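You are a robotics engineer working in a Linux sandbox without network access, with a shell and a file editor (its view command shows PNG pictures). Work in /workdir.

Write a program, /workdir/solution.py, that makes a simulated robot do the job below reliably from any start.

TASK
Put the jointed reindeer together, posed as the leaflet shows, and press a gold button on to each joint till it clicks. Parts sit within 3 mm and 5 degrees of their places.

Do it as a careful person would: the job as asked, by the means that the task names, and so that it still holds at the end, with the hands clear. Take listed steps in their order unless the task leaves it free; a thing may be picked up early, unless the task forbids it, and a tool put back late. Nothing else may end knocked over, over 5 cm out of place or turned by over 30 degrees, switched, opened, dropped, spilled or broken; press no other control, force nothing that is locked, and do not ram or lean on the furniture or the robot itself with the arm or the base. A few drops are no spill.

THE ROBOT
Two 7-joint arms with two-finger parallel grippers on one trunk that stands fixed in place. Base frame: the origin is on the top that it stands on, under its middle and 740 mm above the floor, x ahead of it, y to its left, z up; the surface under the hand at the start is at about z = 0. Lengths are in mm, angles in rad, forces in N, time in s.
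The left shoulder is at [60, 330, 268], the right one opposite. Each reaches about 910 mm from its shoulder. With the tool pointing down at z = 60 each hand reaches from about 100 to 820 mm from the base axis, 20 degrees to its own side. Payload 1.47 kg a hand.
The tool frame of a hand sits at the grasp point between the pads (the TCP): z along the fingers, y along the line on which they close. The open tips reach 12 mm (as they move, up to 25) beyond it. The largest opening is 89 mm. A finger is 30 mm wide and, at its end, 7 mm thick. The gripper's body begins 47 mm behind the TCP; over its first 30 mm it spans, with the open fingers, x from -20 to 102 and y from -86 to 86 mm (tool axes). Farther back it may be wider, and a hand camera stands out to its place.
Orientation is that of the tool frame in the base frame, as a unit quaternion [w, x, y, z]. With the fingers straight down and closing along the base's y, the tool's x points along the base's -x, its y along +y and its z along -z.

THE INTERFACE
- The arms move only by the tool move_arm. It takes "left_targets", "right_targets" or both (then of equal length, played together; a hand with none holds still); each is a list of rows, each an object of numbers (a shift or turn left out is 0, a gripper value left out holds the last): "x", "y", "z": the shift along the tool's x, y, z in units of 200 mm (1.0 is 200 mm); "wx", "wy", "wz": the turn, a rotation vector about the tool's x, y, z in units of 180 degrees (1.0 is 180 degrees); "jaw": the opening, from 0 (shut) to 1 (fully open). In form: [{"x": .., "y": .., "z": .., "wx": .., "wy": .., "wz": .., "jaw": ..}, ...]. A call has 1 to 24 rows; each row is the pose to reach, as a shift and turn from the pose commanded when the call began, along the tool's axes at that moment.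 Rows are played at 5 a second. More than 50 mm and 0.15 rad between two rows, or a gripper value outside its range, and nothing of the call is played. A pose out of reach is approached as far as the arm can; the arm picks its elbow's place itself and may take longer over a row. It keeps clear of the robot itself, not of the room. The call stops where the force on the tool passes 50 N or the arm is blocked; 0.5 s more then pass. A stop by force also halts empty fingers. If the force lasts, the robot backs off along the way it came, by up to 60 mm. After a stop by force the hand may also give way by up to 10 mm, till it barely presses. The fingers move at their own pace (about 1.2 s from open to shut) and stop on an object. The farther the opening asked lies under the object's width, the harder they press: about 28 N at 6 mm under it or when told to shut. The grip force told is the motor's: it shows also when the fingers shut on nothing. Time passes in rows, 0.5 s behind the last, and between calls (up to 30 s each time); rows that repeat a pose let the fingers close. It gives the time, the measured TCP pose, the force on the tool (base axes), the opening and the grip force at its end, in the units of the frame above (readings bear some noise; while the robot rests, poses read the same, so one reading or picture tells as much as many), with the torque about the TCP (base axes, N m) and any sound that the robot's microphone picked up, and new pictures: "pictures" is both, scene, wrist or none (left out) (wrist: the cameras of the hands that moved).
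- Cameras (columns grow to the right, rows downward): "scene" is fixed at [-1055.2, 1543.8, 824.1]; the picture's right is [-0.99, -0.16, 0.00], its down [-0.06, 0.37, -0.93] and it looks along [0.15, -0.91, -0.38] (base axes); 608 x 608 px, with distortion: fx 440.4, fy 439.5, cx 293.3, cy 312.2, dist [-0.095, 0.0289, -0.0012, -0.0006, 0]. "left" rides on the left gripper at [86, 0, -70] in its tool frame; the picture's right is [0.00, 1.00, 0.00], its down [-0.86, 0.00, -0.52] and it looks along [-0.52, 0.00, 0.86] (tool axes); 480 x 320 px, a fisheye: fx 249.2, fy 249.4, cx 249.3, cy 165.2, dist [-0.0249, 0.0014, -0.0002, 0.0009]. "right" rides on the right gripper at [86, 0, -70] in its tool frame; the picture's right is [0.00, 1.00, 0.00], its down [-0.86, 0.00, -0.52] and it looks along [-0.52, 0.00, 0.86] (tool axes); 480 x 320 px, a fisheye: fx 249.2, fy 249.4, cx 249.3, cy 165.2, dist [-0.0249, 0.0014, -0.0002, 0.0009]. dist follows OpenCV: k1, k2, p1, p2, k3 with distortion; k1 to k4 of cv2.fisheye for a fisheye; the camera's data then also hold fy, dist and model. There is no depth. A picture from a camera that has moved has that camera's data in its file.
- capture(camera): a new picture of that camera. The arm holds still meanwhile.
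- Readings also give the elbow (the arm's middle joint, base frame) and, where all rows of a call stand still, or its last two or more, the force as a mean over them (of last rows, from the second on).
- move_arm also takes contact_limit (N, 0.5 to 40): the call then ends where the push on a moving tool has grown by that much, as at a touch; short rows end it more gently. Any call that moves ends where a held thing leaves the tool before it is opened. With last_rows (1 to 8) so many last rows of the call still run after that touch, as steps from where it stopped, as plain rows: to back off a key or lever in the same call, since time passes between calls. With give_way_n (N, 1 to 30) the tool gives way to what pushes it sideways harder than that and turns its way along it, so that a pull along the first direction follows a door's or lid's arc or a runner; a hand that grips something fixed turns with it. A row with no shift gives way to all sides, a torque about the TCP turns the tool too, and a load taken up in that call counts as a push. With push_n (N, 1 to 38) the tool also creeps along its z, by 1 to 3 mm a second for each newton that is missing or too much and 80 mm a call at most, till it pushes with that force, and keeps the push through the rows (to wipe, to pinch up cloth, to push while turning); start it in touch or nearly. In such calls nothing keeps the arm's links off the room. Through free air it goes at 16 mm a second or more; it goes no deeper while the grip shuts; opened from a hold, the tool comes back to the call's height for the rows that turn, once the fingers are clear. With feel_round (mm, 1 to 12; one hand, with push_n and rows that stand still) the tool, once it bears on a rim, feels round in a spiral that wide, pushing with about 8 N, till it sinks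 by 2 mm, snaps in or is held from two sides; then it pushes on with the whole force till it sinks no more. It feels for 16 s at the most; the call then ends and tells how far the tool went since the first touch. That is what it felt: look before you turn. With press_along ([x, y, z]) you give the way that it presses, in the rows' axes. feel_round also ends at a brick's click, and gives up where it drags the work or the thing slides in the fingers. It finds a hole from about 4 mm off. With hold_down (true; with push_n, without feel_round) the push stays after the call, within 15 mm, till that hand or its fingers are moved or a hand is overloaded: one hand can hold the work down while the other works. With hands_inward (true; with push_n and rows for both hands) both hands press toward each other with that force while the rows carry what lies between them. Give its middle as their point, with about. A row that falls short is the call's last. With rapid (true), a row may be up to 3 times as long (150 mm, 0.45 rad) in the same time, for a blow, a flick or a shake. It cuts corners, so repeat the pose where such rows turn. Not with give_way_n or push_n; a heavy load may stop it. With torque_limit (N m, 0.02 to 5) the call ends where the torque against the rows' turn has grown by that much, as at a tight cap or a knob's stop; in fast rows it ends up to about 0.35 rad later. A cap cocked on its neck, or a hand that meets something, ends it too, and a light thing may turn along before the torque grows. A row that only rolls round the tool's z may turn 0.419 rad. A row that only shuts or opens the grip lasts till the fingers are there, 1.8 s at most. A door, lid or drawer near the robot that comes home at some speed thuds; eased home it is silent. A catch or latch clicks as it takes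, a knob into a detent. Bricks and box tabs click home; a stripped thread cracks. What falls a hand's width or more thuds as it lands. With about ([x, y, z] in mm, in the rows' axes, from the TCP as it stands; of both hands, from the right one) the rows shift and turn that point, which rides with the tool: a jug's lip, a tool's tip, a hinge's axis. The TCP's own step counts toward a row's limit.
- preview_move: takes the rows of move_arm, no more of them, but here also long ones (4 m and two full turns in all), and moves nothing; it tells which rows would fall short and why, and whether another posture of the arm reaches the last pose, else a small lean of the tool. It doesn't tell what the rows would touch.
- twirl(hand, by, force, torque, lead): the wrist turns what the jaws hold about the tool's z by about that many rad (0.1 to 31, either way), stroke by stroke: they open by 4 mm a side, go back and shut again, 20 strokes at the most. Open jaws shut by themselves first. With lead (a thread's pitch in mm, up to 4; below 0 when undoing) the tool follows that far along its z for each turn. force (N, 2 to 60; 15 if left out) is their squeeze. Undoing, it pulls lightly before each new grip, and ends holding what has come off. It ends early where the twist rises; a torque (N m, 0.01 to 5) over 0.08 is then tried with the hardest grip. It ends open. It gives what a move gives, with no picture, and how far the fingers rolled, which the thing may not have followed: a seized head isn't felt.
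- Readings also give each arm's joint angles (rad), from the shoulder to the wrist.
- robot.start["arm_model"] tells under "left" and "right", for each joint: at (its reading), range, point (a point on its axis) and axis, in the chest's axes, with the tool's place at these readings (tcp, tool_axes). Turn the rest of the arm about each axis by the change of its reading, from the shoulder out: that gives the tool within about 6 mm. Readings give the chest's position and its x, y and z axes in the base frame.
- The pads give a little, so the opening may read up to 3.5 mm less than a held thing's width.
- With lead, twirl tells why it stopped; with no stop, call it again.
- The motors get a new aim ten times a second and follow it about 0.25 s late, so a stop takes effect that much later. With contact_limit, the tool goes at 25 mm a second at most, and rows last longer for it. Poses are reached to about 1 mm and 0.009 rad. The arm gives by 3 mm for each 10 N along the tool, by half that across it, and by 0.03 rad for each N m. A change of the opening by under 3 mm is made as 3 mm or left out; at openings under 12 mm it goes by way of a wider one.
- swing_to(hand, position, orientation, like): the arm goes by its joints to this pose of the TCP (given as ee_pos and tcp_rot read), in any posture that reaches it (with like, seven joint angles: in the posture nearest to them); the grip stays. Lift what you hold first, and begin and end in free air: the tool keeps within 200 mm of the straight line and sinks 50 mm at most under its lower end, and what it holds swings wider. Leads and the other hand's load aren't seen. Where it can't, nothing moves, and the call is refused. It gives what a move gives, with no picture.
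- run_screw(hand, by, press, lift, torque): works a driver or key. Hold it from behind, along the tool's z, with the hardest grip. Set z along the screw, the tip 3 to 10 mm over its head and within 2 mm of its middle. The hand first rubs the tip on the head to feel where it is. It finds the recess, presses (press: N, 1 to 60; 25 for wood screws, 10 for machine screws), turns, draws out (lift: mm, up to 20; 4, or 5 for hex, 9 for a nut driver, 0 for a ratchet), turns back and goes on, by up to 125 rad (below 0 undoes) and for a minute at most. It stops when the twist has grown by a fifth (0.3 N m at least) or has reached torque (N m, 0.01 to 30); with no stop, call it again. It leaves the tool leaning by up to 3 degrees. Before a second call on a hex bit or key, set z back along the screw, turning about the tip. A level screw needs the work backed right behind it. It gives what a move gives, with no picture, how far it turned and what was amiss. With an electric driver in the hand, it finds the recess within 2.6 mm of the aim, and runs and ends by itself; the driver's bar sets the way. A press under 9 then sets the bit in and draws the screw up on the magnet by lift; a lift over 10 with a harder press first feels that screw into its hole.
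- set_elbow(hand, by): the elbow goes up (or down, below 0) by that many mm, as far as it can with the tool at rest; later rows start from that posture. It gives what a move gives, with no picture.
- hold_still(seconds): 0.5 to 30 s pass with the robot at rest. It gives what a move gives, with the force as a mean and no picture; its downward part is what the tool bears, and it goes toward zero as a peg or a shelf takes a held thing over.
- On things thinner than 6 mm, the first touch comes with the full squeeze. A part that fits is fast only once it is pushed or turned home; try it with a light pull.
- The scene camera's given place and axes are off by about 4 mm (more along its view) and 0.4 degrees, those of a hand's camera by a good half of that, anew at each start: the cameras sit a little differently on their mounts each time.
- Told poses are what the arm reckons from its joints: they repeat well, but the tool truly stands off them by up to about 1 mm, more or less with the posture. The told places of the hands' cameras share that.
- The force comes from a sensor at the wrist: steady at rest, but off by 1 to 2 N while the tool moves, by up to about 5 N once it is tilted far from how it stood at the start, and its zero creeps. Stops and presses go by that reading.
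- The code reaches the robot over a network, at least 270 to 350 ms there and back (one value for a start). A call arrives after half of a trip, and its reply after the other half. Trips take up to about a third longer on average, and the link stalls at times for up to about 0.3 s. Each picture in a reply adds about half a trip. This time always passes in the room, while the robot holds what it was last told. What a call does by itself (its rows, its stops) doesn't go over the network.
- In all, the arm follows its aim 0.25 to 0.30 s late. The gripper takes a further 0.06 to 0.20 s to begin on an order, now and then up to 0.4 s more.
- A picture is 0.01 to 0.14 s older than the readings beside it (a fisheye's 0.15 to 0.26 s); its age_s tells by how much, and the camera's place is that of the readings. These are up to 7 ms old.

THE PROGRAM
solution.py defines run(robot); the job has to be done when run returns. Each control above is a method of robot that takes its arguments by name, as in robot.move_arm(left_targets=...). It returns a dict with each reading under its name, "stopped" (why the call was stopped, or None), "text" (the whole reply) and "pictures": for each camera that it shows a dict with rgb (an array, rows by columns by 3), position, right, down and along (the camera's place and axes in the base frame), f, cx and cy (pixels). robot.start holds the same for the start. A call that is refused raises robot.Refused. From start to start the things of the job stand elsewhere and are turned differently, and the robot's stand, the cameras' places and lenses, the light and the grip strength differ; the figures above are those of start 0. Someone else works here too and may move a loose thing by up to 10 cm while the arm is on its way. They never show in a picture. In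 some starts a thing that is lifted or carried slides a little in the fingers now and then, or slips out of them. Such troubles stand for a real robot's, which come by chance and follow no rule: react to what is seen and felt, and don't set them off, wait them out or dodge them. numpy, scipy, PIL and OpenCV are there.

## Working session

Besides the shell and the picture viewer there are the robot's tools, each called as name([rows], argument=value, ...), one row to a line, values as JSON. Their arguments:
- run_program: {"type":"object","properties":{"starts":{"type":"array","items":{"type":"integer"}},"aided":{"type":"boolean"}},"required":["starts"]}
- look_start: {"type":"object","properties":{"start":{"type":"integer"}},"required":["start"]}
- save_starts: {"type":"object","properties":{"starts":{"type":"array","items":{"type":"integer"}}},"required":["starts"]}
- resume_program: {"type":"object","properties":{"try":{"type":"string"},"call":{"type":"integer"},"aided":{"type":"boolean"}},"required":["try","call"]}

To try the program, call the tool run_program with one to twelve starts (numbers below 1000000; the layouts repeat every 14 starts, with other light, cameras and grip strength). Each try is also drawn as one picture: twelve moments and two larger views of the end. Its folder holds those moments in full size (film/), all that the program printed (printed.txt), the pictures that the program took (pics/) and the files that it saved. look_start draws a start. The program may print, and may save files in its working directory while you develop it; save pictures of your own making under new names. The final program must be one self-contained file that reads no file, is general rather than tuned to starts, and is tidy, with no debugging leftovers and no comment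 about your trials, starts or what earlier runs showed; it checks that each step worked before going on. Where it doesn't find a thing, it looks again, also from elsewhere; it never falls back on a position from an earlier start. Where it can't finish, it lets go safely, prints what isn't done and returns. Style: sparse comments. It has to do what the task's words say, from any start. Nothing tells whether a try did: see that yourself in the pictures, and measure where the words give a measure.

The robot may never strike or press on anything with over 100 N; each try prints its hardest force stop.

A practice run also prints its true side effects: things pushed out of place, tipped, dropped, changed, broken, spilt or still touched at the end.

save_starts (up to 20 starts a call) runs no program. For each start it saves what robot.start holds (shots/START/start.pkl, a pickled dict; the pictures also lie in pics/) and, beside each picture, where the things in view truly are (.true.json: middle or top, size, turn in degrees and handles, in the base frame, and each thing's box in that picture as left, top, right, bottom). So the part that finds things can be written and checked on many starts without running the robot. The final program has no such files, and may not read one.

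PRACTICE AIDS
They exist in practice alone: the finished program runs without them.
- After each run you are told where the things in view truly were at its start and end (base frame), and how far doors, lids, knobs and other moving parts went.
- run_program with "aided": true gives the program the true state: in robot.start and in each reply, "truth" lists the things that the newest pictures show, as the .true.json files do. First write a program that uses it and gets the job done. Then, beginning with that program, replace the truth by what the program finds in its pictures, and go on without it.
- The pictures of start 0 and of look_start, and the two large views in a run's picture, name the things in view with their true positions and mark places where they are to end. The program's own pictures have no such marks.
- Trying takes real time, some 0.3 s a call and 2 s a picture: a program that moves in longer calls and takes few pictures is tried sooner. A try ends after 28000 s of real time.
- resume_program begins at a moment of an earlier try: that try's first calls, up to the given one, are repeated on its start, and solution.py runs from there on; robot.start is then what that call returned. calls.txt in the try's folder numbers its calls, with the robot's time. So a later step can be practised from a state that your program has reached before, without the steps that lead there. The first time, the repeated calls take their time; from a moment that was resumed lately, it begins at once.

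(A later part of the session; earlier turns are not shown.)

```bash
cd /workdir/dev; cat arm.py; cat dbg0.py; cat build.py
```

```text
from vis import *
import re


class Trouble(Exception):
    """A step did not work."""


class OutOfReach(Trouble):
    """There is no way to a place."""


def row(way):
    return dict(zip(('x', 'y', 'z', 'wx', 'wy', 'wz'), (way / np.repeat([200, np.pi], 3)).tolist()))


class Arm:
    """One arm: its readings, straight moves, planned swings and pictures."""

    def __init__(self, robot, side):
        self.robot, self.side, self.chain = robot, side, Chain(robot.start, side)
        self.other = self.home = self.thing = self.held = None
        self.parked = self.calibrated = self.clicked = False
        self.floor, self.fix, self.trail, self.barred, self.passed = 280., np.eye(4), [], [], []
        self.rng = np.random.default_rng(0)
        self.read(robot.start)
        self.aim = self.pose
        balls = self.balls()
        self.room = Room(np.minimum(balls[:, :2].min(0) - 80, -NEAR), np.maximum(balls[:, :2].max(0) + 80, NEAR[1]))

    def read(self, reply):
        turned = Rotation.from_quat(np.roll(reply[self.side + '_tcp_rot'], -1))
        self.pose = frame(reply[self.side + '_ee_pos'], turned.as_matrix())
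        self.q, self.width = np.array(reply[self.side + '_joint angles']), reply[self.side + '_grip_width']
        self.force = np.array(reply[self.side + '_ft_force'])
        self.clicked |= bool(re.search('heard:.*(snap|click)', reply.get('text') or ''))

    def balls(self, q=None):
        c, r, _ = self.chain.balls(self.q if q is None else q, hand_balls(self.width))
        return np.vstack([np.c_[c, r], self.chain.foot])

    def loaded(self, width):
        """The hand's shape with what it holds."""
        load = carry(self.held, self.thing.points[::24] - UP * self.thing.height) if self.thing else np.zeros((0, 3))
        return np.vstack([hand_balls(width), np.c_[load, [0] * len(load)]])

    def space(self, hand=None, other=None):
        hand = self.loaded(self.width) if hand is None else hand
        fixed = self.other.balls(other)
        fixed[:, 3] += 20 * (fixed[:, 2] > 200)
        return Space(self.chain, hand, np.vstack([fixed, balls_of(MAST_SHAPE)]), self.room)

    def way_to(self, goal):
        way = inv(self.aim) @ goal
        return np.r_[way[:3, 3], spin_of(way)]

    def reaches(self, *poses):
        reply = self.robot.preview_move(**{self.side + '_targets': [row(self.way_to(pose)) for pose in poses]})
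        LOG('preview', poses[-1][:3, 3], reply['text'][:200])
        return 'short by' not in reply['text']

    def move(self, goal=None, width=None, step=30., hold=0, orbit=0., **options):
        """Goes straight to the goal, or circles about that line. Returns whether it got there."""
        goal = self.aim if goal is None else goal
        while True:
            start, way = self.aim, self.way_to(goal)
            count = int(max(norm(way[:3]) / step, norm(way[3:]) / 0.12)) + 1
            shares = np.r_[np.arange(1, count + 1) / count, [1] * hold][:24]
            jaw = {} if width is None else {'jaw': min(width / OPEN, 1.)}
            rows = [row(s * way + np.r_[circle(5)[k % 5], 0, 0, 0] * orbit * min(5 - 5 * s, 1)) | jaw for k, s in enumerate(shares)]
            reply = self.robot.move_arm(**{self.side + '_targets': rows}, **options)
            self.read(reply)
            self.aim = start @ nudge(way * shares[-1])
            LOG(self.side, 'move', self.aim[:3, 3].round(1), 'err', (self.pose - self.aim)[:3, 3].round(1), 'f', self.force, 'w', self.width, 'clr', int(self.space().clearance(self.q)), EXTRA(reply))
            if "on the row's line" in reply['text']:
                self.aim = start @ nudge(way * ((inv(start) @ self.pose)[:3, 3] @ way[:3]) / max(way[:3] @ way[:3], 1e-6))
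            elif reply['stopped'] or 'short by' in reply['text'] or norm((self.pose - self.aim)[:3, 3]) > 12:
                self.aim = self.pose
                if 'contact_limit' not in options:
                    raise Trouble(reply['stopped'] or 'the arm fell short')
            if reply['stopped'] or shares[-1] == 1:
                return not reply['stopped']

    def swing(self, goal, gap):
        path = self.space().route(self.q, goal, self.rng, gap, self.floor, self.passed[:-30:-1])
        if not path:
            LOG('NOROUTE', gap, self.q, goal)
            return False
        self.passed += path
        ahead = [q for a, b in zip(path, path[1:]) for q in np.linspace(a, b, int(np.abs(b - a)[:6].max()) + 2)[1:]]
        while ahead:
            q = ahead.pop(0)
            p, R = self.chain.pose(q)
            try:
                reply = self.robot.swing_to(hand=self.side, position=p.tolist(), like=q.tolist(),
                                            orientation=np.roll(Rotation.from_matrix(R).as_quat(), 1).tolist())
            except self.robot.Refused:
                LOG('REFUSED', self.side, gap, self.q, q, self.width)
                if np.abs(q - self.q).max() < 0.25:
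                    self.barred.append(p)
                    return False
                ahead[:0] = (self.q + q) / 2, q
                continue
            self.read(reply)
            LOG(self.side, 'swing', p.round(), q, 'dq', np.abs(self.q - q).max().round(2), 'clr', int(self.space().clearance(self.q)), EXTRA(reply))
            self.aim = self.pose if reply['stopped'] else frame(p, R)
            if reply['stopped']:
                raise Trouble(reply['stopped'])
            if np.abs(q - self.q).max() > 0.35:
                return False
        return True

    def entry(self, pose, width):
        """A pose in free air from which the tool can go straight to the given one."""
        hand = np.vstack([self.loaded(width), WRIST])
        centres = carry(pose, hand[:, :3])
        shifts = (np.arange(0, 160, 10)[:, None, None] * circle(16)).reshape(-1, 3)
        columns = np.array([self.chain.shoulder[:2], self.other.chain.shoulder[:2], (0, 0)])
        lack = -gaps((centres + shifts[:, None])[..., :2], hand[:, 3], columns, np.array([135, 115, 125])).min((1, 2))
        shift = shifts[(norm(shifts) + 4 * np.maximum(lack, 0)).argmin()]
        return raised(frame(shift) @ pose, max(self.floor + 10 - (centres[:, 2] - hand[:, 3]).min(), 0))

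    def plans(self, options, width, moving=True, limit=np.inf):
        """(cost, option, poses, posture), best first, for options that are (penalty, poses to run through)."""
        space, found = self.space(hand_balls(width), self.other.home), []
        for index in np.argsort([penalty for penalty, _ in options], kind='stable'):
            penalty, poses = options[index]
            if penalty + 2 >= min([plan[0] for plan in found] + [limit]):
                break
            poses = [self.entry(poses[0], width), *poses]
            penalty += 3 * sum(norm(place - poses[0][:3, 3]) < 50 for place in self.barred)
            found += [(cost + penalty, index, poses, q) for cost, q in space.choices(poses, self.q if moving else None)]
        return sorted(found, key=lambda plan: plan[0])

    def travel(self, postures):
        """Swings to the first of the postures that it finds a way to. Returns which one that is."""
        self.retreat()
        self.parked = False
        for gap in TRAVEL_GAP + np.array([14, 0, 0, -6]):
            for index, q in enumerate(postures):
                if self.swing(q, gap):
                    return index
        raise OutOfReach('no way there for the %s arm' % self.side)

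    def enter(self, plans, width=None):
        """Brings the tool to the first pose of the best option that it can get to. Returns which one that is."""
        self.other.park()
        self.retreat()
        if width and width < self.width - 3:
            self.move(width=width)
        LOG('plans', [(round(p[0], 1), int(p[1])) for p in plans[:4]])
        _, index, poses, _ = plans[self.travel([plan[3] for plan in plans[:4]])]
        self.trail = poses[:1]
        self.move(poses[1], width, hold=1 + int(abs((width or self.width) - self.width) / 14))
        self.trail = poses[:2]
        return index

    def park(self):
        if self.home is not None and not self.parked:
            self.travel([self.home])
            self.parked = True

    def lower(self, goal, step=2.):
        """Goes down to the goal unless it touches something first. Returns the height that is left."""
        self.move(goal, step=step, contact_limit=3.)
        return self.pose[2, 3] - goal[2, 3]

    def retreat(self):
        while self.trail:
            pose = self.trail.pop()
            if norm((pose - self.aim)[:3, 3]) > 3:
                self.move(pose)

    def look(self):
        view = View(self.robot.capture(camera=self.side)['pictures'][self.side], self.pose[:3, 3], self.fix, self.calibrated)
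        view.hide_fingers(view.tool, self.width)
        view.hide_balls(np.vstack([self.space().fixed, self.chain.foot, self.balls()[:len(self.chain.link)]]))
        LOG(KEEP(view))
        return view
import pickle
import time
np.set_printoptions(suppress=True, precision=2, linewidth=250, legacy='1.25')
LOGF = open('log.txt', 'w')
CALLS = [0]
T0 = time.process_time()
def LOG(*a):
    print('%4.0f %4d' % (time.process_time() - T0, CALLS[0]), *a, file=LOGF, flush=True)
def EXTRA(d):
    return ' / '.join(l for l in d['text'].split('\n') if not l.startswith(('left_','right_','chest','head pan','truth')) and 'allow a turn' not in l)[:400]
def PR(T): return '%s yaw %.1f tilt %s'%(T[:3,3].round(2),np.degrees(yaw_of(T)),np.degrees(T[2,:2]).round(1))
def WATCH(robot):
    out = open('truth.txt', 'w')
    def wrapped(f):
        def g(**k):
            d = f(**k)
            CALLS[0] += 1
            for t in d.get('truth', []) if isinstance(d, dict) else []:
                print(CALLS[0], t['name'], t.get('centre'), t.get('yaw'), t.get('size'), {k: v for k, v in t.items() if k not in ('name', 'centre', 'yaw', 'size', 'box')} or '', file=out, flush=True)
            return d
        return g
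    for n in ('move_arm', 'swing_to', 'capture', 'preview_move'):
        try: setattr(robot, n, wrapped(getattr(robot, n)))
        except Exception as e: return e
def KEEP(view):
    with open('views.pkl', 'ab') as f:
        d = dict(view.__dict__, n=CALLS[0]); d['rgb'] = cv2.imencode('.png', view.rgb.round().astype(np.uint8))[1]; d['clear'] = cv2.imencode('.png', view.clear)[1]
        pickle.dump(d, f)
    return 'look'

STATE = None
def RESUME(job):
    if STATE: job.note_fitted(set(STATE[0])); job.buttoned = set(STATE[1])
import sys,re
mods=sys.argv[1:]
local={'kin','shapes','vis','arm0','arm','eyes','job','find'}
imports=[];body=[]
for m in mods:
    lines=[]
    for l in open('/workdir/dev/'+m+'.py').read().split('\n'):
        k=re.match(r'(from|import) (\w+)',l)
        if k:
            if k.group(2) not in local and l not in imports: imports.append(l)
        else: lines.append(l)
    body.append('\n'.join(lines).strip('\n'))
imports.sort(key=lambda l:(l.startswith('from'),l))
open('/workdir/solution.py','w').write('\n'.join(imports)+'\n\n'+'\n\n\n'.join(body)+'\n')
```

```bash
cd /workdir/dev; cat vis.py; cut -c1-220 shapes.py
```

```text
import copy
import cv2
import itertools
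from scipy.spatial import KDTree
from scipy import fft, ndimage
from kin import *
from shapes import *


def hull(circles):
    around = np.linspace(0, 2 * np.pi, 72, endpoint=False)
    points = np.vstack([np.c_[x + r * np.cos(around), y + r * np.sin(around)] for x, y, r in circles])
    return cv2.convexHull(points.astype(np.float32))[:, 0].astype(float)


def inside(polygon, points):
    side = np.roll(polygon, -1, 0) - polygon
    out = np.c_[side[:, 1], -side[:, 0]]
    return (points[..., :2] @ out.T <= (polygon * out).sum(1)).all(-1)


def tint(rgb, mat):
    """Red over green and green over blue, as logarithms, against the mat's colour."""
    return -np.diff(np.log((rgb + 8) / (mat + 8)), axis=-1)


def circle(count):
    around = np.linspace(0, 2 * np.pi, count, endpoint=False)
    return np.c_[np.cos(around), np.sin(around), 0 * around]


class Plate:
    """A flat painted part. Its frame lies in its top face."""
    height, up, yaws = THICK, UP, np.linspace(0, 2 * np.pi, 60, endpoint=False)

    def __init__(self, name, spacing=1.5):
        self.name, self.rests = name, [(THICK, 0.)] + [(REST + THICK, 0.)] * (name != 'body')
        self.solid, self.paint = ([(c, hull(circles)) for c, circles in group] for group in DRAWINGS[name])
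        points, normals = [], []
        for _, polygon in self.solid + self.paint:
            ring = np.vstack([polygon, polygon[0]])
            side = np.diff(ring, axis=0)
            run = np.r_[0, np.cumsum(norm(side))]
            at = np.arange(0.3, run[-1], min(spacing, run[-1] / 20))
            points.append(np.c_[np.interp(at, run, ring[:, 0]), np.interp(at, run, ring[:, 1]), 0 * at])
            way = (side / norm(side)[:, None])[np.searchsorted(run, at) - 1]
            normals.append(np.c_[way[:, 1], -way[:, 0], 0 * at])
        points, normals = np.vstack(points), np.vstack(normals)
        deep, within, beyond, far = (self.colour_at(points + normals * d) for d in (-1.5, -0.15, 0.15, 1.5))
        keep = (norm(within - beyond) > 45) & within.any(1) & (deep == within).all(1) & (far == beyond).all(1)
        self.points, self.normals, self.within, self.beyond = points[keep], normals[keep], within[keep], beyond[keep]
        self.rim = ~self.beyond.any(1)
        self.corners = np.vstack([self.points, self.points - UP * THICK])
        grid = np.mgrid[-100:101:CELL, -100:101:CELL, 0:1].reshape(3, -1).T
        self.area = grid[self.covers(grid)]
        self.middle = self.area.mean(0)
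        self.tint = tint(self.colour_at(self.area), np.array(COLOURS['mat']))

    def covers(self, points):
        return np.any([inside(polygon, points) for _, polygon in self.solid], 0)

    def colour_at(self, points):
        out = np.zeros(points.shape[:-1] + (3,))
        for colour, polygon in self.solid + self.paint:
            out[inside(polygon, points)] = COLOURS[colour]
        return out * self.covers(points)[..., None]

    def less(self, cover):
        """The same part, without what lies under or next to the given places."""
        rest, tree = copy.copy(self), KDTree(cover)
        for fields in (('points', 'normals', 'within', 'beyond', 'rim'), ('area', 'tint')):
            keep = tree.query(getattr(self, fields[0]))[0] > 6
            for field in fields:
                setattr(rest, field, getattr(self, field)[keep])
        return rest

    def edges(self, eye):
        """Clean edges as seen from the eye: points, outward normals and the change of colour, where known."""
        wall = ((eye - self.points) * self.normals).sum(1) / max(eye[2], 1) * THICK
        keep = ~self.rim | (wall < 0.3)
        change = (self.beyond - self.within) * ~self.rim[:, None]
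        return self.points[keep], self.normals[keep], change[keep]


class Button:
    """A gold button, upright or tipped over about y. The frame lies at the foot of an upright one's shallow dome."""
    name, radius, height, yaws, middle = 'button', 7., 8.3, [0.], np.zeros(3)

    def __init__(self, quarters=0):
        R = turn(1, quarters * np.pi / 2).round()
        self.up = R[:, 2]
        self.own = frame(self.up * (self.height - 5) + UP * ((self.radius if self.up[0] else 5) - self.height), R)
        self.rests = [(self.height, yaw) for yaw in (HEADINGS if self.up[0] else [0.])]
        self.normals = circle(48)
        self.points = self.normals * self.radius
        self.corners = carry(self.own, np.vstack([self.points, self.points - UP * self.height]))
        self.area = np.vstack([circle(6) * 2, circle(14) * 5]) * (1 - 0.4 * self.up * [1, 0, 0])
        self.tint = np.tile(tint(np.array(COLOURS['brass']), np.array(COLOURS['mat'])), (len(self.area), 1))

    def edges(self, eye):
        eye = carry(inv(self.own), eye)
        near, rise = self.normals @ eye > self.radius, eye[2] / norm(eye)
        top, foot = near & (rise > -0.93) | (rise > 0.25), near & (rise < 0.93) | (rise < -0.25)
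        side = np.cross(UP, eye) / norm(eye[:2])
        sides = np.repeat([side, -side], 4, 0)
        drop = UP * self.height * np.tile([0.2, 0.4, 0.6, 0.8], 2)[:, None]
        points = np.vstack([self.points[top], self.points[foot] - UP * self.height, sides * self.radius - drop])
        return carry(self.own, points), np.vstack([self.normals[top], self.normals[foot], sides]) @ self.own[:3, :3].T, 0 * points

    def wrong_way_round(self, view, pose):
        """Whether the end that faces the camera has the hole where it should have the dome, or the reverse."""
        own = pose @ self.own
        domed = carry(inv(own), view.pose[:3, 3])[2] > 0
        middle, ring = (view.sample(view.rgb, view.project(carry(own, r * circle(12) + UP * (0 if domed else -self.height))))[:, 0]
                        for r in (1, 5))
        return (middle.mean() < 0.6 * np.median(ring)) == domed


class View:
    """A hand camera's picture; pose takes the camera's frame to the base frame."""

    def __init__(self, picture, tcp, fix, calibrated):
        self.calibrated = calibrated
        axes = Rotation.from_matrix(np.c_[picture['right'], picture['down'], picture['along']]).as_matrix()
        self.tool = frame(tcp, axes @ MOUNT.T)
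        self.pose = self.tool @ frame(LENS, MOUNT) @ fix
        self.focal, self.centre = np.array([picture['f'], picture['fy']]), np.array([picture['cx'], picture['cy']])
        self.dist = np.r_[np.array(picture['dist'], float)[::-1], 1]
        self.rgb = cv2.GaussianBlur(np.asarray(picture['rgb'], np.float32), (0, 0), 0.6)
        rows, cols = np.indices(self.rgb.shape[:2])
        self.clear = (norm((np.dstack([cols, rows]) - self.centre) / self.focal) < 0.95).astype(np.uint8)
        self.clear[:3] = self.clear[-3:] = self.clear[:, :3] = self.clear[:, -3:] = 0

    def pixels(self, c):
        radius = np.hypot(c[..., 0], c[..., 1]) + 1e-9
        angle = np.minimum(np.arctan2(radius, c[..., 2]), 1.5)
        return self.centre + self.focal * c[..., :2] * (angle * np.polyval(self.dist, angle ** 2) / radius)[..., None]

    def project(self, points):
        return self.pixels(carry(inv(self.pose), points))

    def tints(self, points):
        """Tints at places, and whether they show. The mat, the bluest thing there is, serves as the reference."""
        pixels = cv2.blur(self.rgb, (5, 5))[(self.clear > 0) & (self.rgb[..., 2] > 0.3 * self.rgb.mean())][::7]
        order = np.argsort(pixels[:, 2] / (pixels[:, 0] + 1))
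        mat, uv = np.median(pixels[order[int(0.82 * len(order)):]], 0), self.project(points)
        return tint(self.sample(self.rgb, uv), mat), self.sample(self.clear, uv) > 0

    def hide(self, points):
        cv2.fillConvexPoly(self.clear, cv2.convexHull(self.project(points).round().astype(np.int32)), 0)

    def hide_balls(self, balls):
        around = np.linspace(0, 2 * np.pi, 12, endpoint=False)[:, None]
        for *centre, radius in balls:
            way = centre - self.pose[:3, 3]
            if way @ self.pose[:3, 2] > 0.2 * norm(way):
                _, u, v = np.linalg.svd([way])[2]
                outline = centre + (radius + 6) * (u * np.cos(around) + v * np.sin(around))
                self.hide(np.maximum(outline, (-np.inf, -np.inf, 10)))

    def hide_fingers(self, tool, width):
        y, z = width / 2, tip_reach(width)
        for side in (-1, 1):
            for section in ([(y - 1.5, z + 1), (y + 10, z + 1), (y - 1.5, z - 42), (y + 17, z - 42)],
                            [(y - 2, z - 38), (y + 20, z - 38), (0, -70), (80, -70)]):
                self.hide(carry(tool, [(x, side * a, b) for x in (-17, 17) for a, b in section]))

    def sample(self, image, uv):
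        return cv2.remap(image, np.array(uv, np.float32, ndmin=3, order='C'), None, cv2.INTER_LINEAR).reshape(uv.shape[:-1] + image.shape[2:])

    def match(self, model, seen, span):
        """Looks for the model's edges up to span pixels from where the pose `seen` (camera frame) puts them."""
        points, normals, change = model.edges(inv(seen)[:3, 3])
        uv = self.pixels(carry(seen, points))
        along = self.pixels(carry(seen, points + 0.1 * np.cross(model.up, normals))) - uv
        along /= norm(along)[:, None] + 1e-9
        across = along[:, ::-1] * [1, -1]
        across *= np.sign(((self.pixels(carry(seen, points + 0.1 * normals)) - uv) * across).sum(1))[:, None]
        shown = self.sample(self.clear, uv) > 0
        steps = np.arange(-span - 1, span + 1.1, 0.5)
        line = uv[:, None] + steps[:, None] * across[:, None]
        profile = sum(self.sample(self.rgb, line + s * along[:, None]) for s in (-1, 0, 1)) / 3
        slope = (profile[:, 2:] - profile[:, :-2]) / (profile.mean((1, 2))[:, None, None] + 15)
        known = change.any(1)
        strength = np.where(known[:, None], (slope * (change / (norm(change)[:, None] + 1e-9))[:, None]).sum(2), norm(slope))
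        a, b, c = strength[:, :-2], strength[:, 1:-1], strength[:, 2:]
        score = b * ((b >= a) & (b > c)) * np.exp(-0.7 * (steps[2:-2] / span) ** 2)
        k, n = score.argmax(1), np.arange(len(uv))
        a, b, c = a[n, k], b[n, k], c[n, k]
        shift = steps[k + 2] + 0.25 * np.clip((a - c) / np.minimum(a - 2 * b + c, -1e-6), -1, 1)
        weight = np.clip((b - 0.04) / 0.1, 0, 1) * (score[n, k] > 0) * np.where(known, 1, 0.7)
        return points[shown], (uv + shift[:, None] * across)[shown], across[shown], weight[shown]


def adjust(sights, sigma, spans=(6, 4, 2.5, 2)):
    """Fits parameters with prior spread sigma. A sight is (view, model, function from parameters to pose in the camera).

    Returns the parameters, the share of visible edges that were met, and the number of visible edges."""
    sigma = np.array(sigma, float)
    x, share, count = np.zeros(len(sigma)), 0., 0
    for span in spans:
        found = [view.match(model, seen(x * sigma), span) for view, model, seen in sights]
        weight = np.concatenate([f[3] for f in found])
        count = len(weight)
        if count < 8:
            return x * sigma, 0., count

        def misses(x):
            return np.concatenate([((view.pixels(carry(seen(x * sigma), points)) - uv) * across).sum(1)
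                                   for (view, _, seen), (points, uv, across, _) in zip(sights, found)])

        miss = misses(x)
        J = np.stack([(misses(x + 1e-3 * e) - miss) / 1e-3 for e in np.eye(len(x))], 1)
        step = np.zeros(len(x))
        for soft in np.geomspace(span, max(span / 5, 0.5), 8):
            w = weight / (1 + ((miss + J @ step) / soft) ** 2) ** 2
            step = -np.linalg.solve(J.T @ (J * w[:, None]) + np.eye(len(x)), J.T @ (w * miss) + x)
        x += step
        share = np.mean((np.abs(miss + J @ step) < 1) & (weight > 0.2))
    return x * sigma, share, count


def locate(model, views, guess, sigma, spans=(6, 4, 2.5, 2)):
    """A thing's pose. An uncalibrated camera may stand some way off along its view."""
    sights = [(v, model, lambda x, T=inv(v.pose) @ guess, rough=not v.calibrated: raised(T @ nudge(x[:6]), x[6] * rough)) for v in views]
    x, share, count = adjust(sights, (*sigma, 4), spans)
    return guess @ nudge(x[:6]), share, count


def relocate(model, view, guess, sigma=LEVEL):
    """Pose and share of edges met for a thing that is at or near the guess."""
    tries = [locate(model, [view], guess, sigma, spans)[:2] for spans in ((4, 3, 2), (12, 8, 5, 3, 2))]
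    return max(tries, key=lambda found: found[1])


def lattice(low, high, z, cell=CELL):
    x, y = np.mgrid[low[0]:high[0]:cell, low[1]:high[1]:cell]
    return np.dstack([x, y, 0 * x + z])


def suspects(model, view, low, high, count):
    """Flat poses at which the picture's edges and tints are most like the model's."""
    eye = view.pose[:3, 3]
    grid = lattice(np.maximum(low, eye[:2] - 1.8 * eye[2]), np.minimum(high, eye[:2] + 1.8 * eye[2]), 10.)
    if min(grid.shape[:2]) < 10:
        return []
    tints, shown = view.tints(grid)
    light = np.log(view.sample(cv2.GaussianBlur(view.rgb, (0, 0), 150 / eye[2]), view.project(grid)) + 15)
    gx, gy = np.gradient(light, axis=(0, 1))
    grain = np.dstack([(gx * gx - gy * gy).sum(2), 2 * (gx * gy).sum(2)]) / ((gx * gx + gy * gy).sum(2, keepdims=True) + 0.015)
    tints = np.clip(tints, -0.8, 1.3)
    image = np.dstack([grain, tints, (tints ** 2).sum(2), shown]) * ndimage.binary_erosion(shown)[..., None]
    size = [fft.next_fast_len(n + 46, True) for n in shown.shape]
    spectrum = fft.rfft2(image.astype(np.float32).transpose(2, 0, 1), size)
    scores = []
    for yaw in model.yaws:
        T = flat(0, 0, 0, yaw) @ frame(-model.middle)
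        doubled = 2 * (np.arctan2(model.normals[:, 1], model.normals[:, 0]) + yaw)
        paint = np.c_[2 * model.tint, -np.ones(len(model.area)), 0.25 - (model.tint ** 2).sum(1)] / len(model.area)
        kernel = np.zeros((*size, 6), np.float32)
        for points, part, values in ((model.points, kernel[..., :2], np.c_[np.cos(doubled), np.sin(doubled)] / len(doubled)),
                                     (model.area, kernel[..., 2:], paint)):
            np.add.at(part, tuple((carry(T, points)[:, :2] / CELL).round().astype(int).T), values)
        total = (spectrum * fft.rfft2(kernel.transpose(2, 0, 1).copy()).conj()).sum(0)
        scores.append(fft.irfft2(total, size)[:shown.shape[0], :shown.shape[1]])
    scores = np.array(scores)
    peaks = np.argwhere((scores == ndimage.maximum_filter(scores, (9, 5, 5), mode='wrap')) & (scores > 0.2))
    peaks = sorted(peaks, key=lambda at: -scores[tuple(at)])[:count]
    return [flat(*grid[i, j], model.yaws[k]) @ frame(-model.middle) for k, i, j in peaks]


def likeness(model, view, pose):
    """From 0 to 1: how well the tints at the pose are the model's, and whether enough of it shows."""
    tints, shown = view.tints(carry(pose, model.area))
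    if shown.mean() < 0.3:
        return 0.
    miss = norm(tints - model.tint)[shown] / (0.2 + 0.35 * norm(model.tint).mean())
    return np.exp(-0.5 * miss ** 2).mean() * min(shown.mean() + 0.35, 1)


def detect(models, view, low, high, count=8):
    """(score, pose, model) of one kind of thing in a picture, in any of the ways in which it may lie; best first."""
    eye, kind, found = view.pose[:3, 3], models[0], []
    for guess, model in itertools.product(suspects(kind, view, low, high, count), models):
        ray = carry(guess, kind.middle) - eye
        for z, yaw in model.rests:
            pose, share, _ = locate(model, [view], frame(ray * (z - guess[2, 3]) / ray[2]) @ guess @ flat(0, 0, 0, yaw), LEVEL,
                                    np.geomspace(max(1100 / norm(ray), 3), 2, 4))
            doubt = 0.3 * (kind.name == 'button' and model.wrong_way_round(view, pose)) + 0.08 * model.up[0]
            found.append((share * likeness(model, view, pose) - doubt, pose, model))
    out = []
    for one in sorted(found, key=lambda one: -one[0]):
        if all(norm(carry(one[1] - other[1], kind.middle)) > (10 if kind.name == 'button' else 30) for other in out):
            out.append(one)
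    return out


class Table:
    """The work mat: where it lies, the room around it and what is on it."""

    def __init__(self, views, body, columns):
        grid = lattice((-400, -1300), (900, 1300), 0., 4.)
        steps, light, weight = np.zeros((2, *grid.shape[:2])), np.zeros(grid.shape[:2]), np.full(grid.shape[:2], 1e-3)
        for view in views:
            uv = view.project(grid)
            blue = np.log(view.sample(view.rgb, uv)[..., 2] + 10)
            shown = ndimage.binary_erosion(view.sample(view.clear, uv) > 0, iterations=2)
            steps += np.clip(np.gradient(blue), -0.1, 0.1) * shown
            light, weight = light + blue * shown, weight + shown
        a, b = (MAT_SIZE // 4).astype(int)
        along_y = ndimage.uniform_filter1d(steps[0] / weight, b, 1, origin=-(b // 2))
        along_x = ndimage.uniform_filter1d(steps[1] / weight, a, 0, origin=-(a // 2))
        score = along_y[a:, :-b] - along_y[:-a, :-b] + along_x[:-a, b:] - along_x[:-a, :-b]
        corner = grid[:-a, :-b, :2]
        score[(np.abs(corner + MAT_SIZE / 2 - body[:2, 3]) > MAT_SIZE / 2 - 30).any(2)] = -1
        i, j = np.unravel_index(score.argmax(), score.shape)
        self.low, self.high, self.columns = corner[i, j], corner[i, j] + MAT_SIZE, columns

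        # The dark floor shows past the open side; leaflets and a wall stand past the other.
        past = [light[rows, j:j + b].sum() / weight[rows, j:j + b].sum() for rows in (slice(i - 30, i - 10), slice(i + a + 10, i + a + 30))]
        low, high = np.minimum(self.low - (230, 145), -NEAR), np.maximum(self.high + (230, 145), NEAR)
        if past[0] < past[1]:
            self.room = Room(low - (300, 0), high, [(1, self.high[0])])
        else:
            self.room = Room(low, high + (300, 0), [(-1, self.low[0])])
        LOG('## mat', self.low, self.high, past, score.max())
        self.grid = lattice(self.low - 40, self.high + 40, 2.)
        self.taken = np.ones(self.grid.shape[:2], bool)
        for view in views:
            self.note(view)

    def note(self, view):
        tints, shown = view.tints(self.grid)
        shown &= norm(self.grid[..., :2] - view.pose[:2, 3]) < 1.4 * view.pose[2, 3]
        self.taken[shown] = ndimage.binary_opening(norm(tints) > 0.27, np.ones((2, 2)))[shown]

    def cells(self, points):
        at = np.clip(((points[..., :2] - self.grid[0, 0, :2]) / CELL).round().astype(int), 0, np.array(self.taken.shape) - 1)
        return at[..., 0], at[..., 1]

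    def distances(self, points):
        free = np.ones_like(self.taken)
        free[self.cells(points)] = False
        return ndimage.distance_transform_edt(free) * CELL

    def leeway(self, points, without):
        """How far places are from any thing, the one that covers `without` left aside."""
        others = self.taken & (self.distances(without) > 8)
        return (ndimage.distance_transform_edt(~others) * CELL)[self.cells(points)]

    def inset(self, points):
        return np.minimum(points[..., :2] - self.low, self.high - points[..., :2]).min(-1)

    def outward(self, place):
        away = np.r_[place[:2] - self.columns[self.off_columns(place).argmin()], 0]
        return away / norm(away)

    def off_columns(self, points):
        """Distances from the left arm's foot, the right arm's and the mast's."""
        return norm(points[..., None, :2] - self.columns)
import numpy as np
DRAWINGS = {'body': ([('brown',
            [(-64.76, 17.6, 16.16), (-49.02, 1.67, 33.76), (-49.11, 19.83, 15.91), (2.44, -0.13, 34.12), (29.98, 19.96, 16.45), (60.92, 17.56, 17.78),
             (46.74, 1.61, 34.86), (-59.87, 2.48, 23.01), (57.68, 3.97, 23.79), (-25.09, -0.06, 33.07), (25.0, -0.01, 33.02)])],
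          [('white', [(-28.47, 10.2, 12.13), (16.6, 9.96, 11.81), (16.53, 40.0, 12.03), (-28.44, 40.0, 11.94)]),
           ('red', [(-28.77, 9.98, 8.12), (16.42, 10.05, 8.41), (16.49, 40.0, 8.39), (-28.51, 40.0, 8.42)]),
           ('gold', [(-6.11, 29.58, 0.0), (-12.5, 9.97, 0.0), (-1.47, 17.13, 0.0)]), ('gold', [(-16.18, 22.05, 0.0), (4.34, 22.13, 0.0), (-6.06, 13.65, 0.0)]),
           ('gold', [(-5.72, 29.16, 0.0), (0.47, 9.81, 0.0), (-11.06, 17.54, 0.0)])]),
 'head': ([('cream', [(18.47, 59.98, 3.1), (12.65, 74.89, 3.11)]), ('cream', [(12.37, 74.53, 3.57), (16.27, 91.6, 3.07)]),
           ('cream', [(13.18, 73.87, 3.15), (0.33, 81.86, 3.02)]), ('cream', [(30.95, 60.02, 3.12), (35.77, 74.46, 3.09)]),
           ('cream', [(36.29, 74.57, 3.23), (33.31, 91.44, 3.12)]), ('cream', [(35.19, 72.75, 3.13), (47.18, 81.74, 3.0)]),
           ('brown', [(-0.03, 0.04, 14.05), (20.91, 43.32, 14.0)]), ('brown', [(24.14, 43.79, 17.95), (51.92, 36.73, 10.08)]),
           ('brown', [(13.19, 52.54, 5.02), (0.34, 57.67, 5.52), (-6.86, 58.89, 2.02)]), ('black', [(59.18, 40.68, 4.93)])],
          [('cream', [(51.01, 34.69, 10.94)]), ('black', [(59.18, 40.68, 4.93)]), ('white', [(30.17, 48.77, 4.19)]), ('black', [(31.44, 48.8, 2.0)]),
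           ('green', [(-8.07, 26.02, 3.97), (25.08, 10.17, 4.05)]), ('gold', [(14.98, 14.79, 3.53)]), ('hole', [(-0.06, -0.03, 2.76)])]),
 'tail': ([('cream', [(0.03, 0.15, 11.1), (-1.97, 26.14, 10.72), (4.36, 43.3, 3.43)])], [('white', [(3.92, 44.29, 13.5)]), ('hole', [(-0.01, -0.05, 2.73)])]),
 'hind leg': ([('green', [(-0.12, 0.06, 12.99), (2.7, -21.82, 11.18)]), ('green', [(2.85, -21.79, 11.05), (-7.29, -51.78, 8.13)]),
               ('green', [(-7.42, -51.03, 8.09), (-3.86, -80.03, 7.66)]),
               ('dark', [(-11.52, -81.21, 0.0), (5.3, -81.42, 0.0), (8.84, -92.29, 0.0), (-11.71, -92.25, 0.0)])],
              [('white', [(-20.0, -20.5, 2.72), (20.0, -20.67, 2.62)]), ('white', [(-20.0, -33.49, 2.7), (20.0, -33.7, 2.54)]),
               ('white', [(-20.0, -46.58, 2.6), (20.0, -46.7, 2.56)]), ('white', [(-20.0, -59.62, 2.63), (20.0, -59.61, 2.61)]),
               ('white', [(-20.0, -72.55, 2.54), (20.0, -72.77, 2.68)]), ('hole', [(-0.14, -0.05, 2.66)])]),
 'foreleg': ([('red', [(-0.02, 0.18, 11.94), (1.37, -47.73, 8.49)]), ('red', [(1.89, -46.77, 8.71), (-0.44, -80.86, 7.76)]),
              ('dark', [(-8.65, -81.27, 0.0), (7.99, -81.51, 0.0), (11.76, -92.43, 0.0), (-8.71, -92.26, 0.0)])],
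             [('white', [(-20.0, -20.28, 2.66), (20.0, -20.77, 2.67)]), ('white', [(-20.0, -33.46, 2.72), (20.0, -33.74, 2.65)]),
              ('white', [(-20.0, -46.67, 2.68), (20.0, -46.68, 2.61)]), ('white', [(-20.0, -59.58, 2.63), (20.0, -59.81, 2.62)]),
              ('white', [(-20.0, -72.63, 2.64), (20.0, -72.75, 2.61)]), ('hole', [(-0.02, -0.02, 2.66)])])}
COLOURS = dict(brown=(184, 118, 66), red=(190, 62, 55), green=(82, 130, 78), white=(230, 218, 205), gold=(205, 155, 60),
               cream=(240, 210, 168), dark=(80, 58, 48), black=(55, 52, 52), hole=(50, 35, 25), brass=(170, 125, 65), mat=(108, 113, 119))
THICK, REST, CELL = 4., 12., 2.
LEVEL = (3, 3, 0.01, 1e-4, 1e-4, 0.08)
HELD = (3, 3, 0.5, 0.02, 0.02, 0.05)
FREE = (3, 3, 3, 0.08, 0.08, 0.08)
MAT_SIZE = np.array([420., 860.])
NEAR = np.array([250., 480.])

# Part, and its peg and angle in the body's frame, in the leaflet's order.
JOINTS = [('hind leg', -57.0, -15.1, -22.4), ('hind leg', -22.1, -18.3, -0.4), ('foreleg', 23.75, -18.45, 0.),
          ('foreleg', 58.65, -16.35, 23.7), ('tail', -64.9, 19.75, 49.3), ('head', 60.8, 19.25, -9.9)]
# Where each thing is held: x, y, the pads' direction and the width between them.
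GRIPS = {'hind leg': (-2.3, -37., 77.3, 21.5), 'foreleg': (1., -40., 91.5, 20.3), 'tail': (-1.3, 19., 94.4, 21.5),
         'head': (8., 16.6, 64.2, 28.), 'button': (0., 0., 0., 14.)}
# The same for the ends of the parts, with the direction pointing outward.
ENDS = {'hind leg': [(0., 0., 97., 26.), (-1.4, -90.5, -90., 20.5)],
        'foreleg': [(0., 0., 91.5, 24.), (1.5, -90.5, -90., 20.5)],
        'tail': [(0., 0., -85.6, 22.2), (-2., 25., 94.4, 21.4)],
        'head': [(0., 0., -115.8, 28.), (12., 24.8, 64.2, 28.)]}
# Penalty, lean, and how far the pads' low corner reaches past the point that is held.
END_GRIPS = [(8, 0.01, 7), (20, -0.3, 2), (26, -0.6, 1)]
BUTTON_GRIPS = [(0, 0., 0), (16, 0.01, 7), (20, -0.25, 8), (20, 0.3, 8), (22, -0.42, 8), (27, -0.6, 5), (24, 0.6, 5),
                (26, 0.85, 3), (28, 1.05, 2)]
LEANS = (-0.6, 1.1)
BUTTON_ORDER = (4, 5, 0, 1, 2, 3)
PEG, SPARE, DETOUR = 5., 13., 25.
PROBES = [(0, 0)] * 3 + [(r * x, r * y) for r in (0.8, 1.6) for x, y in ((1, 0), (-1, 0), (0, 1), (0, -1))]
```

```bash
cd /workdir/dev; sed -n 1,290p job.py
```

```text
from arm import *
import collections
import functools
import itertools


def seat(joint):
    _, x, y, angle = JOINTS[joint]
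    return flat(x, y, THICK, np.radians(angle))


def grip(model, heading, lean=0., bite=0., end=None):
    """The tool's pose in a thing's frame. A leaning tool holds it near the pads' low corner."""
    x, y, along, width = end or GRIPS[model.name]
    R = pointing(np.radians(along) + heading, lean)
    if not lean:
        return frame((x, y, tip_reach(width) - model.height + (2.5 if model.name == 'button' else 0.6)), R)
    level = R[:, 0] * [1, 1, 0] / np.cos(lean)
    corner = np.array([x, y, 0.8 - model.height]) - np.sign(lean) * level * bite
    return frame(corner - R @ [-15 * np.sign(lean), 0, tip_reach(width)], R)


def laying(held, model):
    """The lean at which a held thing is as near to upright as the hand can bring it, and the tilt that is left."""
    up = held[:3, :3] @ model.up
    lean = wrap(np.arctan2(up[0], -up[2]) - 1) + 1
    return np.clip(lean, *LEANS), abs(lean - np.clip(lean, *LEANS))


def fingertips(tool, width, opening):
    return carry(tool, [(x, s * y, tip_reach(width)) for x in (-15, -7, 0, 7, 15) for s in (-1, 1)
                        for y in np.linspace(width / 2 + 3, opening / 2 + 7, 4)])


class Job:
    def __init__(self, robot):
        self.arms = left, right = [Arm(robot, side) for side in SIDES]
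        left.other, right.other = right, left
        self.models = {model.name: model for model in [*map(Plate, DRAWINGS), Button()]}
        self.leads = {name: [] for name in self.models}
        self.trunk, self.limbs = self.models['body'], [carry(seat(k), self.models[joint[0]].area) for k, joint in enumerate(JOINTS)]
        self.figure = np.vstack([self.trunk.area] + self.limbs)
        self.table = self.body = None
        self.fitted, self.buttoned, self.tried, self.failures = set(), set(), [], collections.Counter()
        self.rng = np.random.default_rng(0)

    # Looking

    def survey(self):
        """Parks both arms high, and finds the mat and first leads to the things."""
        def lookout(arm, y, heading):
            side = np.sign(arm.chain.shoulder[1])
            arm.enter(arm.plans([(8 * abs(off), [frame((295, side * y, 320), pointing(side * heading + off, 0.15))])
                                 for off in (0, -0.4, 0.4, -0.9, 0.9)], OPEN), OPEN)
            return arm.look()

        for arm in self.arms:
            arm.move(raised(arm.aim, max(310 - arm.aim[2, 3], 0)))
        views = [lookout(arm, 320, -0.6) for arm in self.arms]
        for arm in self.arms:
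            arm.home, arm.parked = arm.q, True
        for y, heading in ((90, 0.5), (300, -1.5), (150, -0.8)):
            views += [lookout(arm, y, heading) for arm in self.arms]
            found = [one for view in views for one in detect([self.trunk], view, (-100, -900), (500, 900), 3)]
            score, self.body, _ = max(found, key=lambda one: one[0], default=(0, None, None))
            if score > 0.6:
                break
        else:
            raise Trouble('the body is nowhere to be seen')
        self.table = Table(views, self.body, np.array([arm.chain.shoulder[:2] for arm in self.arms] + [(0, 0)]))
        for arm in self.arms:
            arm.room, arm.floor = self.table.room, TRAVEL_FLOOR
        for name in self.models:
            for _, pose, model in sorted((one for view in views for one in self.loose(name, view, 0.5, False)), key=lambda one: one[0]):
                self.lead(name, carry(pose, model.middle))
            LOG('## leads', name, [p[:2].round() for p in self.leads[name][::-1]])

    def lead(self, name, place, there=True):
        self.leads[name] = [other for other in self.leads[name] if norm(other[:2] - place[:2]) > 20] + [place] * there

    def choose(self, options, *widths):
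        """The arm and the opening that are best for any of their options, with the plans."""
        best, chosen = np.inf, None
        for width, arm in itertools.product(widths, sorted(self.arms, key=lambda arm: arm.parked)):
            change = 2. * (arm.parked and not arm.other.parked) + 12 * (width != widths[0])
            plans = arm.plans(options(arm, width), width, limit=best - change)
            if plans and plans[0][0] + change < best:
                best, chosen = plans[0][0] + change, (arm, plans, width)
        if not chosen:
            raise OutOfReach('out of reach')
        return chosen

    def outlooks(self, place, distance, leans=(0.3, 0.55, 0.05, -0.15), sight=GAZE):
        """Options from which a hand camera has a free view of the place."""
        columns = np.vstack([balls_of(MAST_SHAPE)] + [arm.chain.foot for arm in self.arms])
        options = []
        for heading, lean, shift in itertools.product(HEADINGS, leans, (0, 70)):
            R = pointing(heading, lean)
            eye = place + self.table.outward(place) * shift - R @ sight * distance
            if gaps(np.linspace(place, eye, 12)[1:], np.zeros(11), columns[:, :3], columns[:, 3]).min() > 15:
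                options.append((5 * abs(leans[0] - lean) + shift / 18 + self.rng.random(), [frame(eye - R @ LENS, R)]))
        return options

    def look_at(self, place, distance=200.):
        options = self.outlooks(np.r_[place[:2], 8.], distance)
        arm, *way = self.choose(lambda arm, _: [(cost + 6 * (not arm.calibrated), poses) for cost, poses in options], 70.)
        arm.enter(*way)
        view = arm.look()
        self.table.note(view)
        return view

    def loose(self, name, view, least, close=True):
        """(score, pose, model) of the things of a kind in a picture that are not part of the figure."""
        models = [self.models[name]] + [Button(1), Button(2)] * (name == 'button' and close)
        taken = [carry(self.body @ seat(k), models[0].middle) for k in (self.buttoned if name == 'button' else self.fitted)]
        out = []
        for score, pose, model in detect(models, view, self.table.low - 60, self.table.high + 60, 14 if name == 'button' else 8):
            place = carry(pose, model.middle)
            if name in ('button', 'tail'):  # plain shapes, which the edges of a rest can mimic
                score -= 0.15 * (norm(view.tints(place + 19 * circle(16))[0]) > 0.3).mean()
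            if score > least and all(norm(place[:2] - other[:2]) > 10 for other in taken):
                out.append((score, pose, model))
            LOG('   seen', model.name, round(score, 2), PR(pose), model.up)
        return sorted(out, key=lambda one: -one[0])

    def find(self, name):
        """A loose thing's pose and model, and a close picture of it. Where the leads give out, the whole mat is searched."""
        leads, visited = self.leads, []
        spots = lattice(self.table.low + 50, self.table.high, 0., 152.).reshape(-1, 3)
        spots = sorted(spots, key=lambda spot: -norm(spot - (leads[name] or [self.body[:3, 3]])[-1]))
        while leads[name] or spots:
            place = (leads[name] or spots).pop()
            visited.append(place[:2])
            try:
                view = self.look_at(place, 280. if name == 'body' else 190.)
            except OutOfReach:
                continue
            for score, pose, model in self.loose(name, view, max(0.63 - 0.04 * self.setbacks(), 0.45)):
                middle = carry(pose, model.middle)
                if norm(middle[:2] - place[:2]) < 40:
                    self.lead(name, middle, False)
                    LOG('## found', name, round(score, 2), PR(pose), model.up)
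                    return pose, model, view
                if norm(middle[:2] - visited).min() > 30:
                    self.lead(name, middle)
        raise Trouble('no loose %s is to be seen' % name)

    def track_body(self, view):
        pose, share = relocate(self.models['body'], view, self.body)
        LOG('## body', PR(pose), round(share, 2))
        if share < 0.5:
            raise Trouble('the body is not where it was')
        self.body = pose

    def track_held(self, arm, view):
        """Measures how the thing sits in the fingers, and hides it in the picture."""
        model, guess = arm.thing, view.tool @ arm.held
        if model.name == 'button':
            pose, share = relocate(model, view, guess, (2, 2, 0.01, 1e-4, 1e-4, 1e-4))
        else:
            pose, share = relocate(model, view, guess)
            pose, share, _ = locate(model, [view], pose, *((HELD, (3, 2)) if share > 0.85 else (FREE, (10, 8, 6, 4, 3, 2))))
        LOG('## held', PR(inv(guess) @ pose), round(share, 2))
        if share < 0.4 or (model.name == 'button' and norm((pose - guess)[:3, 3]) > 1.7):
            raise Trouble('the %s has slid in the fingers' % model.name)
        arm.held = inv(view.tool) @ pose
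        view.hide(carry(pose, model.corners * [1, 1, 1.2]))

    def measure(self, joint, view):
        """By how much a part is turned from its pose in the leaflet; None unless it sits on its peg."""
        home = self.body @ seat(joint)
        model = self.models[JOINTS[joint][0]].less(np.zeros((1, 3)))
        sag = (0.6 if joint in self.buttoned else 1.2) / norm(model.middle)
        droop = nudge([0, 0, 0, *np.cross(UP, model.middle) * sag / norm(model.middle)])
        best = (0.55, None)
        for angle in (0, 0.12, -0.12, 0.25, -0.25, 0.4, -0.4):
            pose, share, _ = locate(model, [view], home @ flat(0, 0, 0, angle) @ droop, (0.5, 0.5, 0.2, sag, sag, 0.1), (10, 7, 5, 3, 2))
            off = inv(home) @ pose
            if share > best[0] and norm(off[:3, 3]) < 2:
                best = share, yaw_of(off)
            LOG('## measure', joint, PR(off), round(share, 2))
            if best[0] > 0.75:
                break
        return best[1]

    def calibrate(self, arm):
        """Finds how the camera sits on its mount, from pictures of the body taken from several sides."""
        model, views = self.models['body'], []
        options = self.outlooks(self.body[:3, 3], 150., (0.,), SIGHT)
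        for _ in range(3):
            spread = [(cost + sum(14 * max(poses[0][:3, 0] @ v.tool[:3, 0] + 0.4, 0) ** 2 for v in views), poses) for cost, poses in options]
            arm.enter(arm.plans(spread, 70.), 70.)
            views.append(arm.look())
        sights = [(v, model, lambda x, v=v: inv(v.pose @ nudge(x[:6])) @ self.body @ nudge(x[6:])) for v in views]
        x, share, _ = adjust(sights, (1.5, 1.5, 4, 0.005, 0.005, 0.005, 3, 3, 0.01, 1e-3, 1e-3, 0.05), (16, 12, 9, 6, 4, 2.5, 2))
        LOG('## cal', arm.side, x[:3], x[3:6] * 1000, share, [round(yaw_of(v.tool), 1) for v in views])
        if share < 0.88 - 0.04 * len(self.fitted):
            raise Trouble('the pictures of the body do not agree')
        arm.fix, arm.calibrated, self.body = arm.fix @ nudge(x[:6]), True, self.body @ flat(*x[6:8], 0, x[11])

    # Handling

    def grips(self, model, pose, opening):
        """(penalty, tool's pose in the thing's frame, whether it can be fitted so) of the ways to take a thing."""
        width = GRIPS[model.name][3]
        if model.name == 'button':
            headings = (0, np.pi) if model.up[0] else (np.arange(40) + self.rng.random()) * np.pi / 20
            found = [(cost, grip(model, heading, lean, bite), not lean) for cost, lean, bite in BUTTON_GRIPS for heading in headings]
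            if model.up[2] < 1:
                found = [(cost / 2 + 30 * max(laying(inv(hold), model)[1] - 0.5, 0), hold, False) for cost, hold, direct in found if not direct]
        else:
            found = [(0, grip(model, heading), True) for heading in (0, np.pi)]
            found += [(cost + 2 * k, grip(model, heading, lean * np.cos(heading), bite, end), False)
                      for cost, lean, bite in END_GRIPS for k, end in enumerate(ENDS[model.name]) for heading in (0, np.pi)]
            found = [way for way in found if not model.covers(fingertips(way[1], width + 3, opening)).any()]
        tips = np.array([fingertips(pose @ hold, width, opening) for _, hold, _ in found])
        crowd = np.maximum(5 - self.table.leeway(tips, carry(pose, model.area)), 0) * (pose[2, 3] < model.height + 8)
        on_peg = np.any([norm(tips[..., :2] - (self.body @ seat(k))[:2, 3]) < 6 + 4 * (k in self.buttoned) for k in range(6)], (0, 2))
        on_foot = ((self.table.off_columns(tips).min(-1) < 66) & (tips[..., 2] < 11)).any(1)
        extra = (4 * crowd.max(1) + (4 if model.name == 'button' else 14) * crowd.mean(1) + 50 * on_peg
                 + sum(16 * (norm(tips[:, ::4] - tried[::4]).max(1) < 8) for tried in self.tried))
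        return [(cost + more + self.rng.random(), hold, direct)
                for (cost, hold, direct), more, barred in zip(found, extra, on_foot) if not barred]

    def placings(self, model, joint, held):
        """Options that bring a thing, held as given, on to its joint."""
        home = self.body @ seat(joint)
        places = [flat(*home[:3, 3] + UP * model.height, heading) for heading in HEADINGS] if model.name == 'button' else [home]
        inward = self.body[:3, 3] - home[:3, 3]
        goals = [place @ inv(held) for place in places]
        return [(6 * max(0.6 - goal[:3, 0] @ inward / norm(inward), 0), [raised(goal, 14), goal]) for goal in goals]

    def fetch(self, name, joint):
        """Takes up a thing for a joint. One that has tumbled or can only be taken awkwardly is first set down in the open."""
        width = GRIPS[name][3]

        @functools.cache
        def later(arm, heading):
            plans = arm.plans(self.placings(model, joint, inv(grip(model, heading))), width + 8, False) if arm.calibrated else []
            return min(plans[0][0], DETOUR) if plans else DETOUR

        def onward(arm, hold, direct):
            turned = name != 'button' and hold[:3, 0] @ grip(model, 0)[:3, 0] < 0
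            return later(arm, np.pi * turned) if direct else DETOUR

        for _ in range(6):
            pose, model, view = self.find(name)
            self.leads[name].insert(0 if self.setbacks() % 3 == 2 else len(self.leads[name]), carry(pose, model.middle))
            grips = {opening: self.grips(model, pose, opening) for opening in (width + SPARE, OPEN)}
            arm, plans, opening = self.choose(lambda arm, opening: [
                (cost + onward(arm, hold, direct), [backed(pose @ hold, 22), pose @ hold])
                for cost, hold, direct in grips[opening]], *grips)
            self.tried.append(fingertips(plans[0][2][-1], width, opening))
            _, hold, direct = grips[opening][arm.enter(plans, opening)]
            self.pick(arm, model, pose, view, hold)
            self.tried.pop()
            if onward(arm, hold, direct) < DETOUR:
                self.track_held(arm, arm.look())
                return arm
            self.set_down(arm)
        raise Trouble('the %s cannot be brought to its place' % name)

    def pick(self, arm, model, pose, earlier, hold):
        view = arm.look()
        now, share = relocate(model, view, pose)
        LOG('## pick', model.name, PR(inv(pose) @ now), round(share, 2), PR(hold))
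        if view.calibrated and earlier.calibrated and (share < 0.7 or norm(carry(now - pose, model.middle)) > 2.5):
            now, share, _ = locate(model, [earlier, view], pose, FREE, (14, 10, 8, 5, 3, 2))
            LOG('## pick free', PR(now), round(share, 2))
        if share < 0.65 or likeness(model, view, now) < 0.35 or carry(now, model.middle)[2] < model.height - 3.5:
            raise Trouble('the %s is not where it was' % model.name)
        self.clasp(arm, self.within_reach(arm, now @ hold), GRIPS[model.name][3])
        arm.thing, arm.held = model, inv(arm.pose) @ now
        arm.held[1, 3] = inv(hold)[1, 3]
        self.lead(model.name, carry(pose, model.middle), False)
        self.table.taken &= (self.table.distances(carry(now, model.area)) > 8) | (now[2, 3] > model.height + 2)
        arm.move(backed(arm.aim, 22), step=10)
        arm.trail.pop()
        arm.retreat()

    def within_reach(self, arm, goal):
        """Next to a column the robot holds its hand off; a slightly shallower grip may still do."""
        if self.table.off_columns(goal[:3, 3]).min() > 140:
            return goal
        for less in (0, 1.2, 2.4):
            shy = frame(self.table.outward(goal[:3, 3]) * less) @ goal
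            if arm.reaches(backed(shy, 12), shy):
                return shy
        raise Trouble('the hand cannot get there this way')
```

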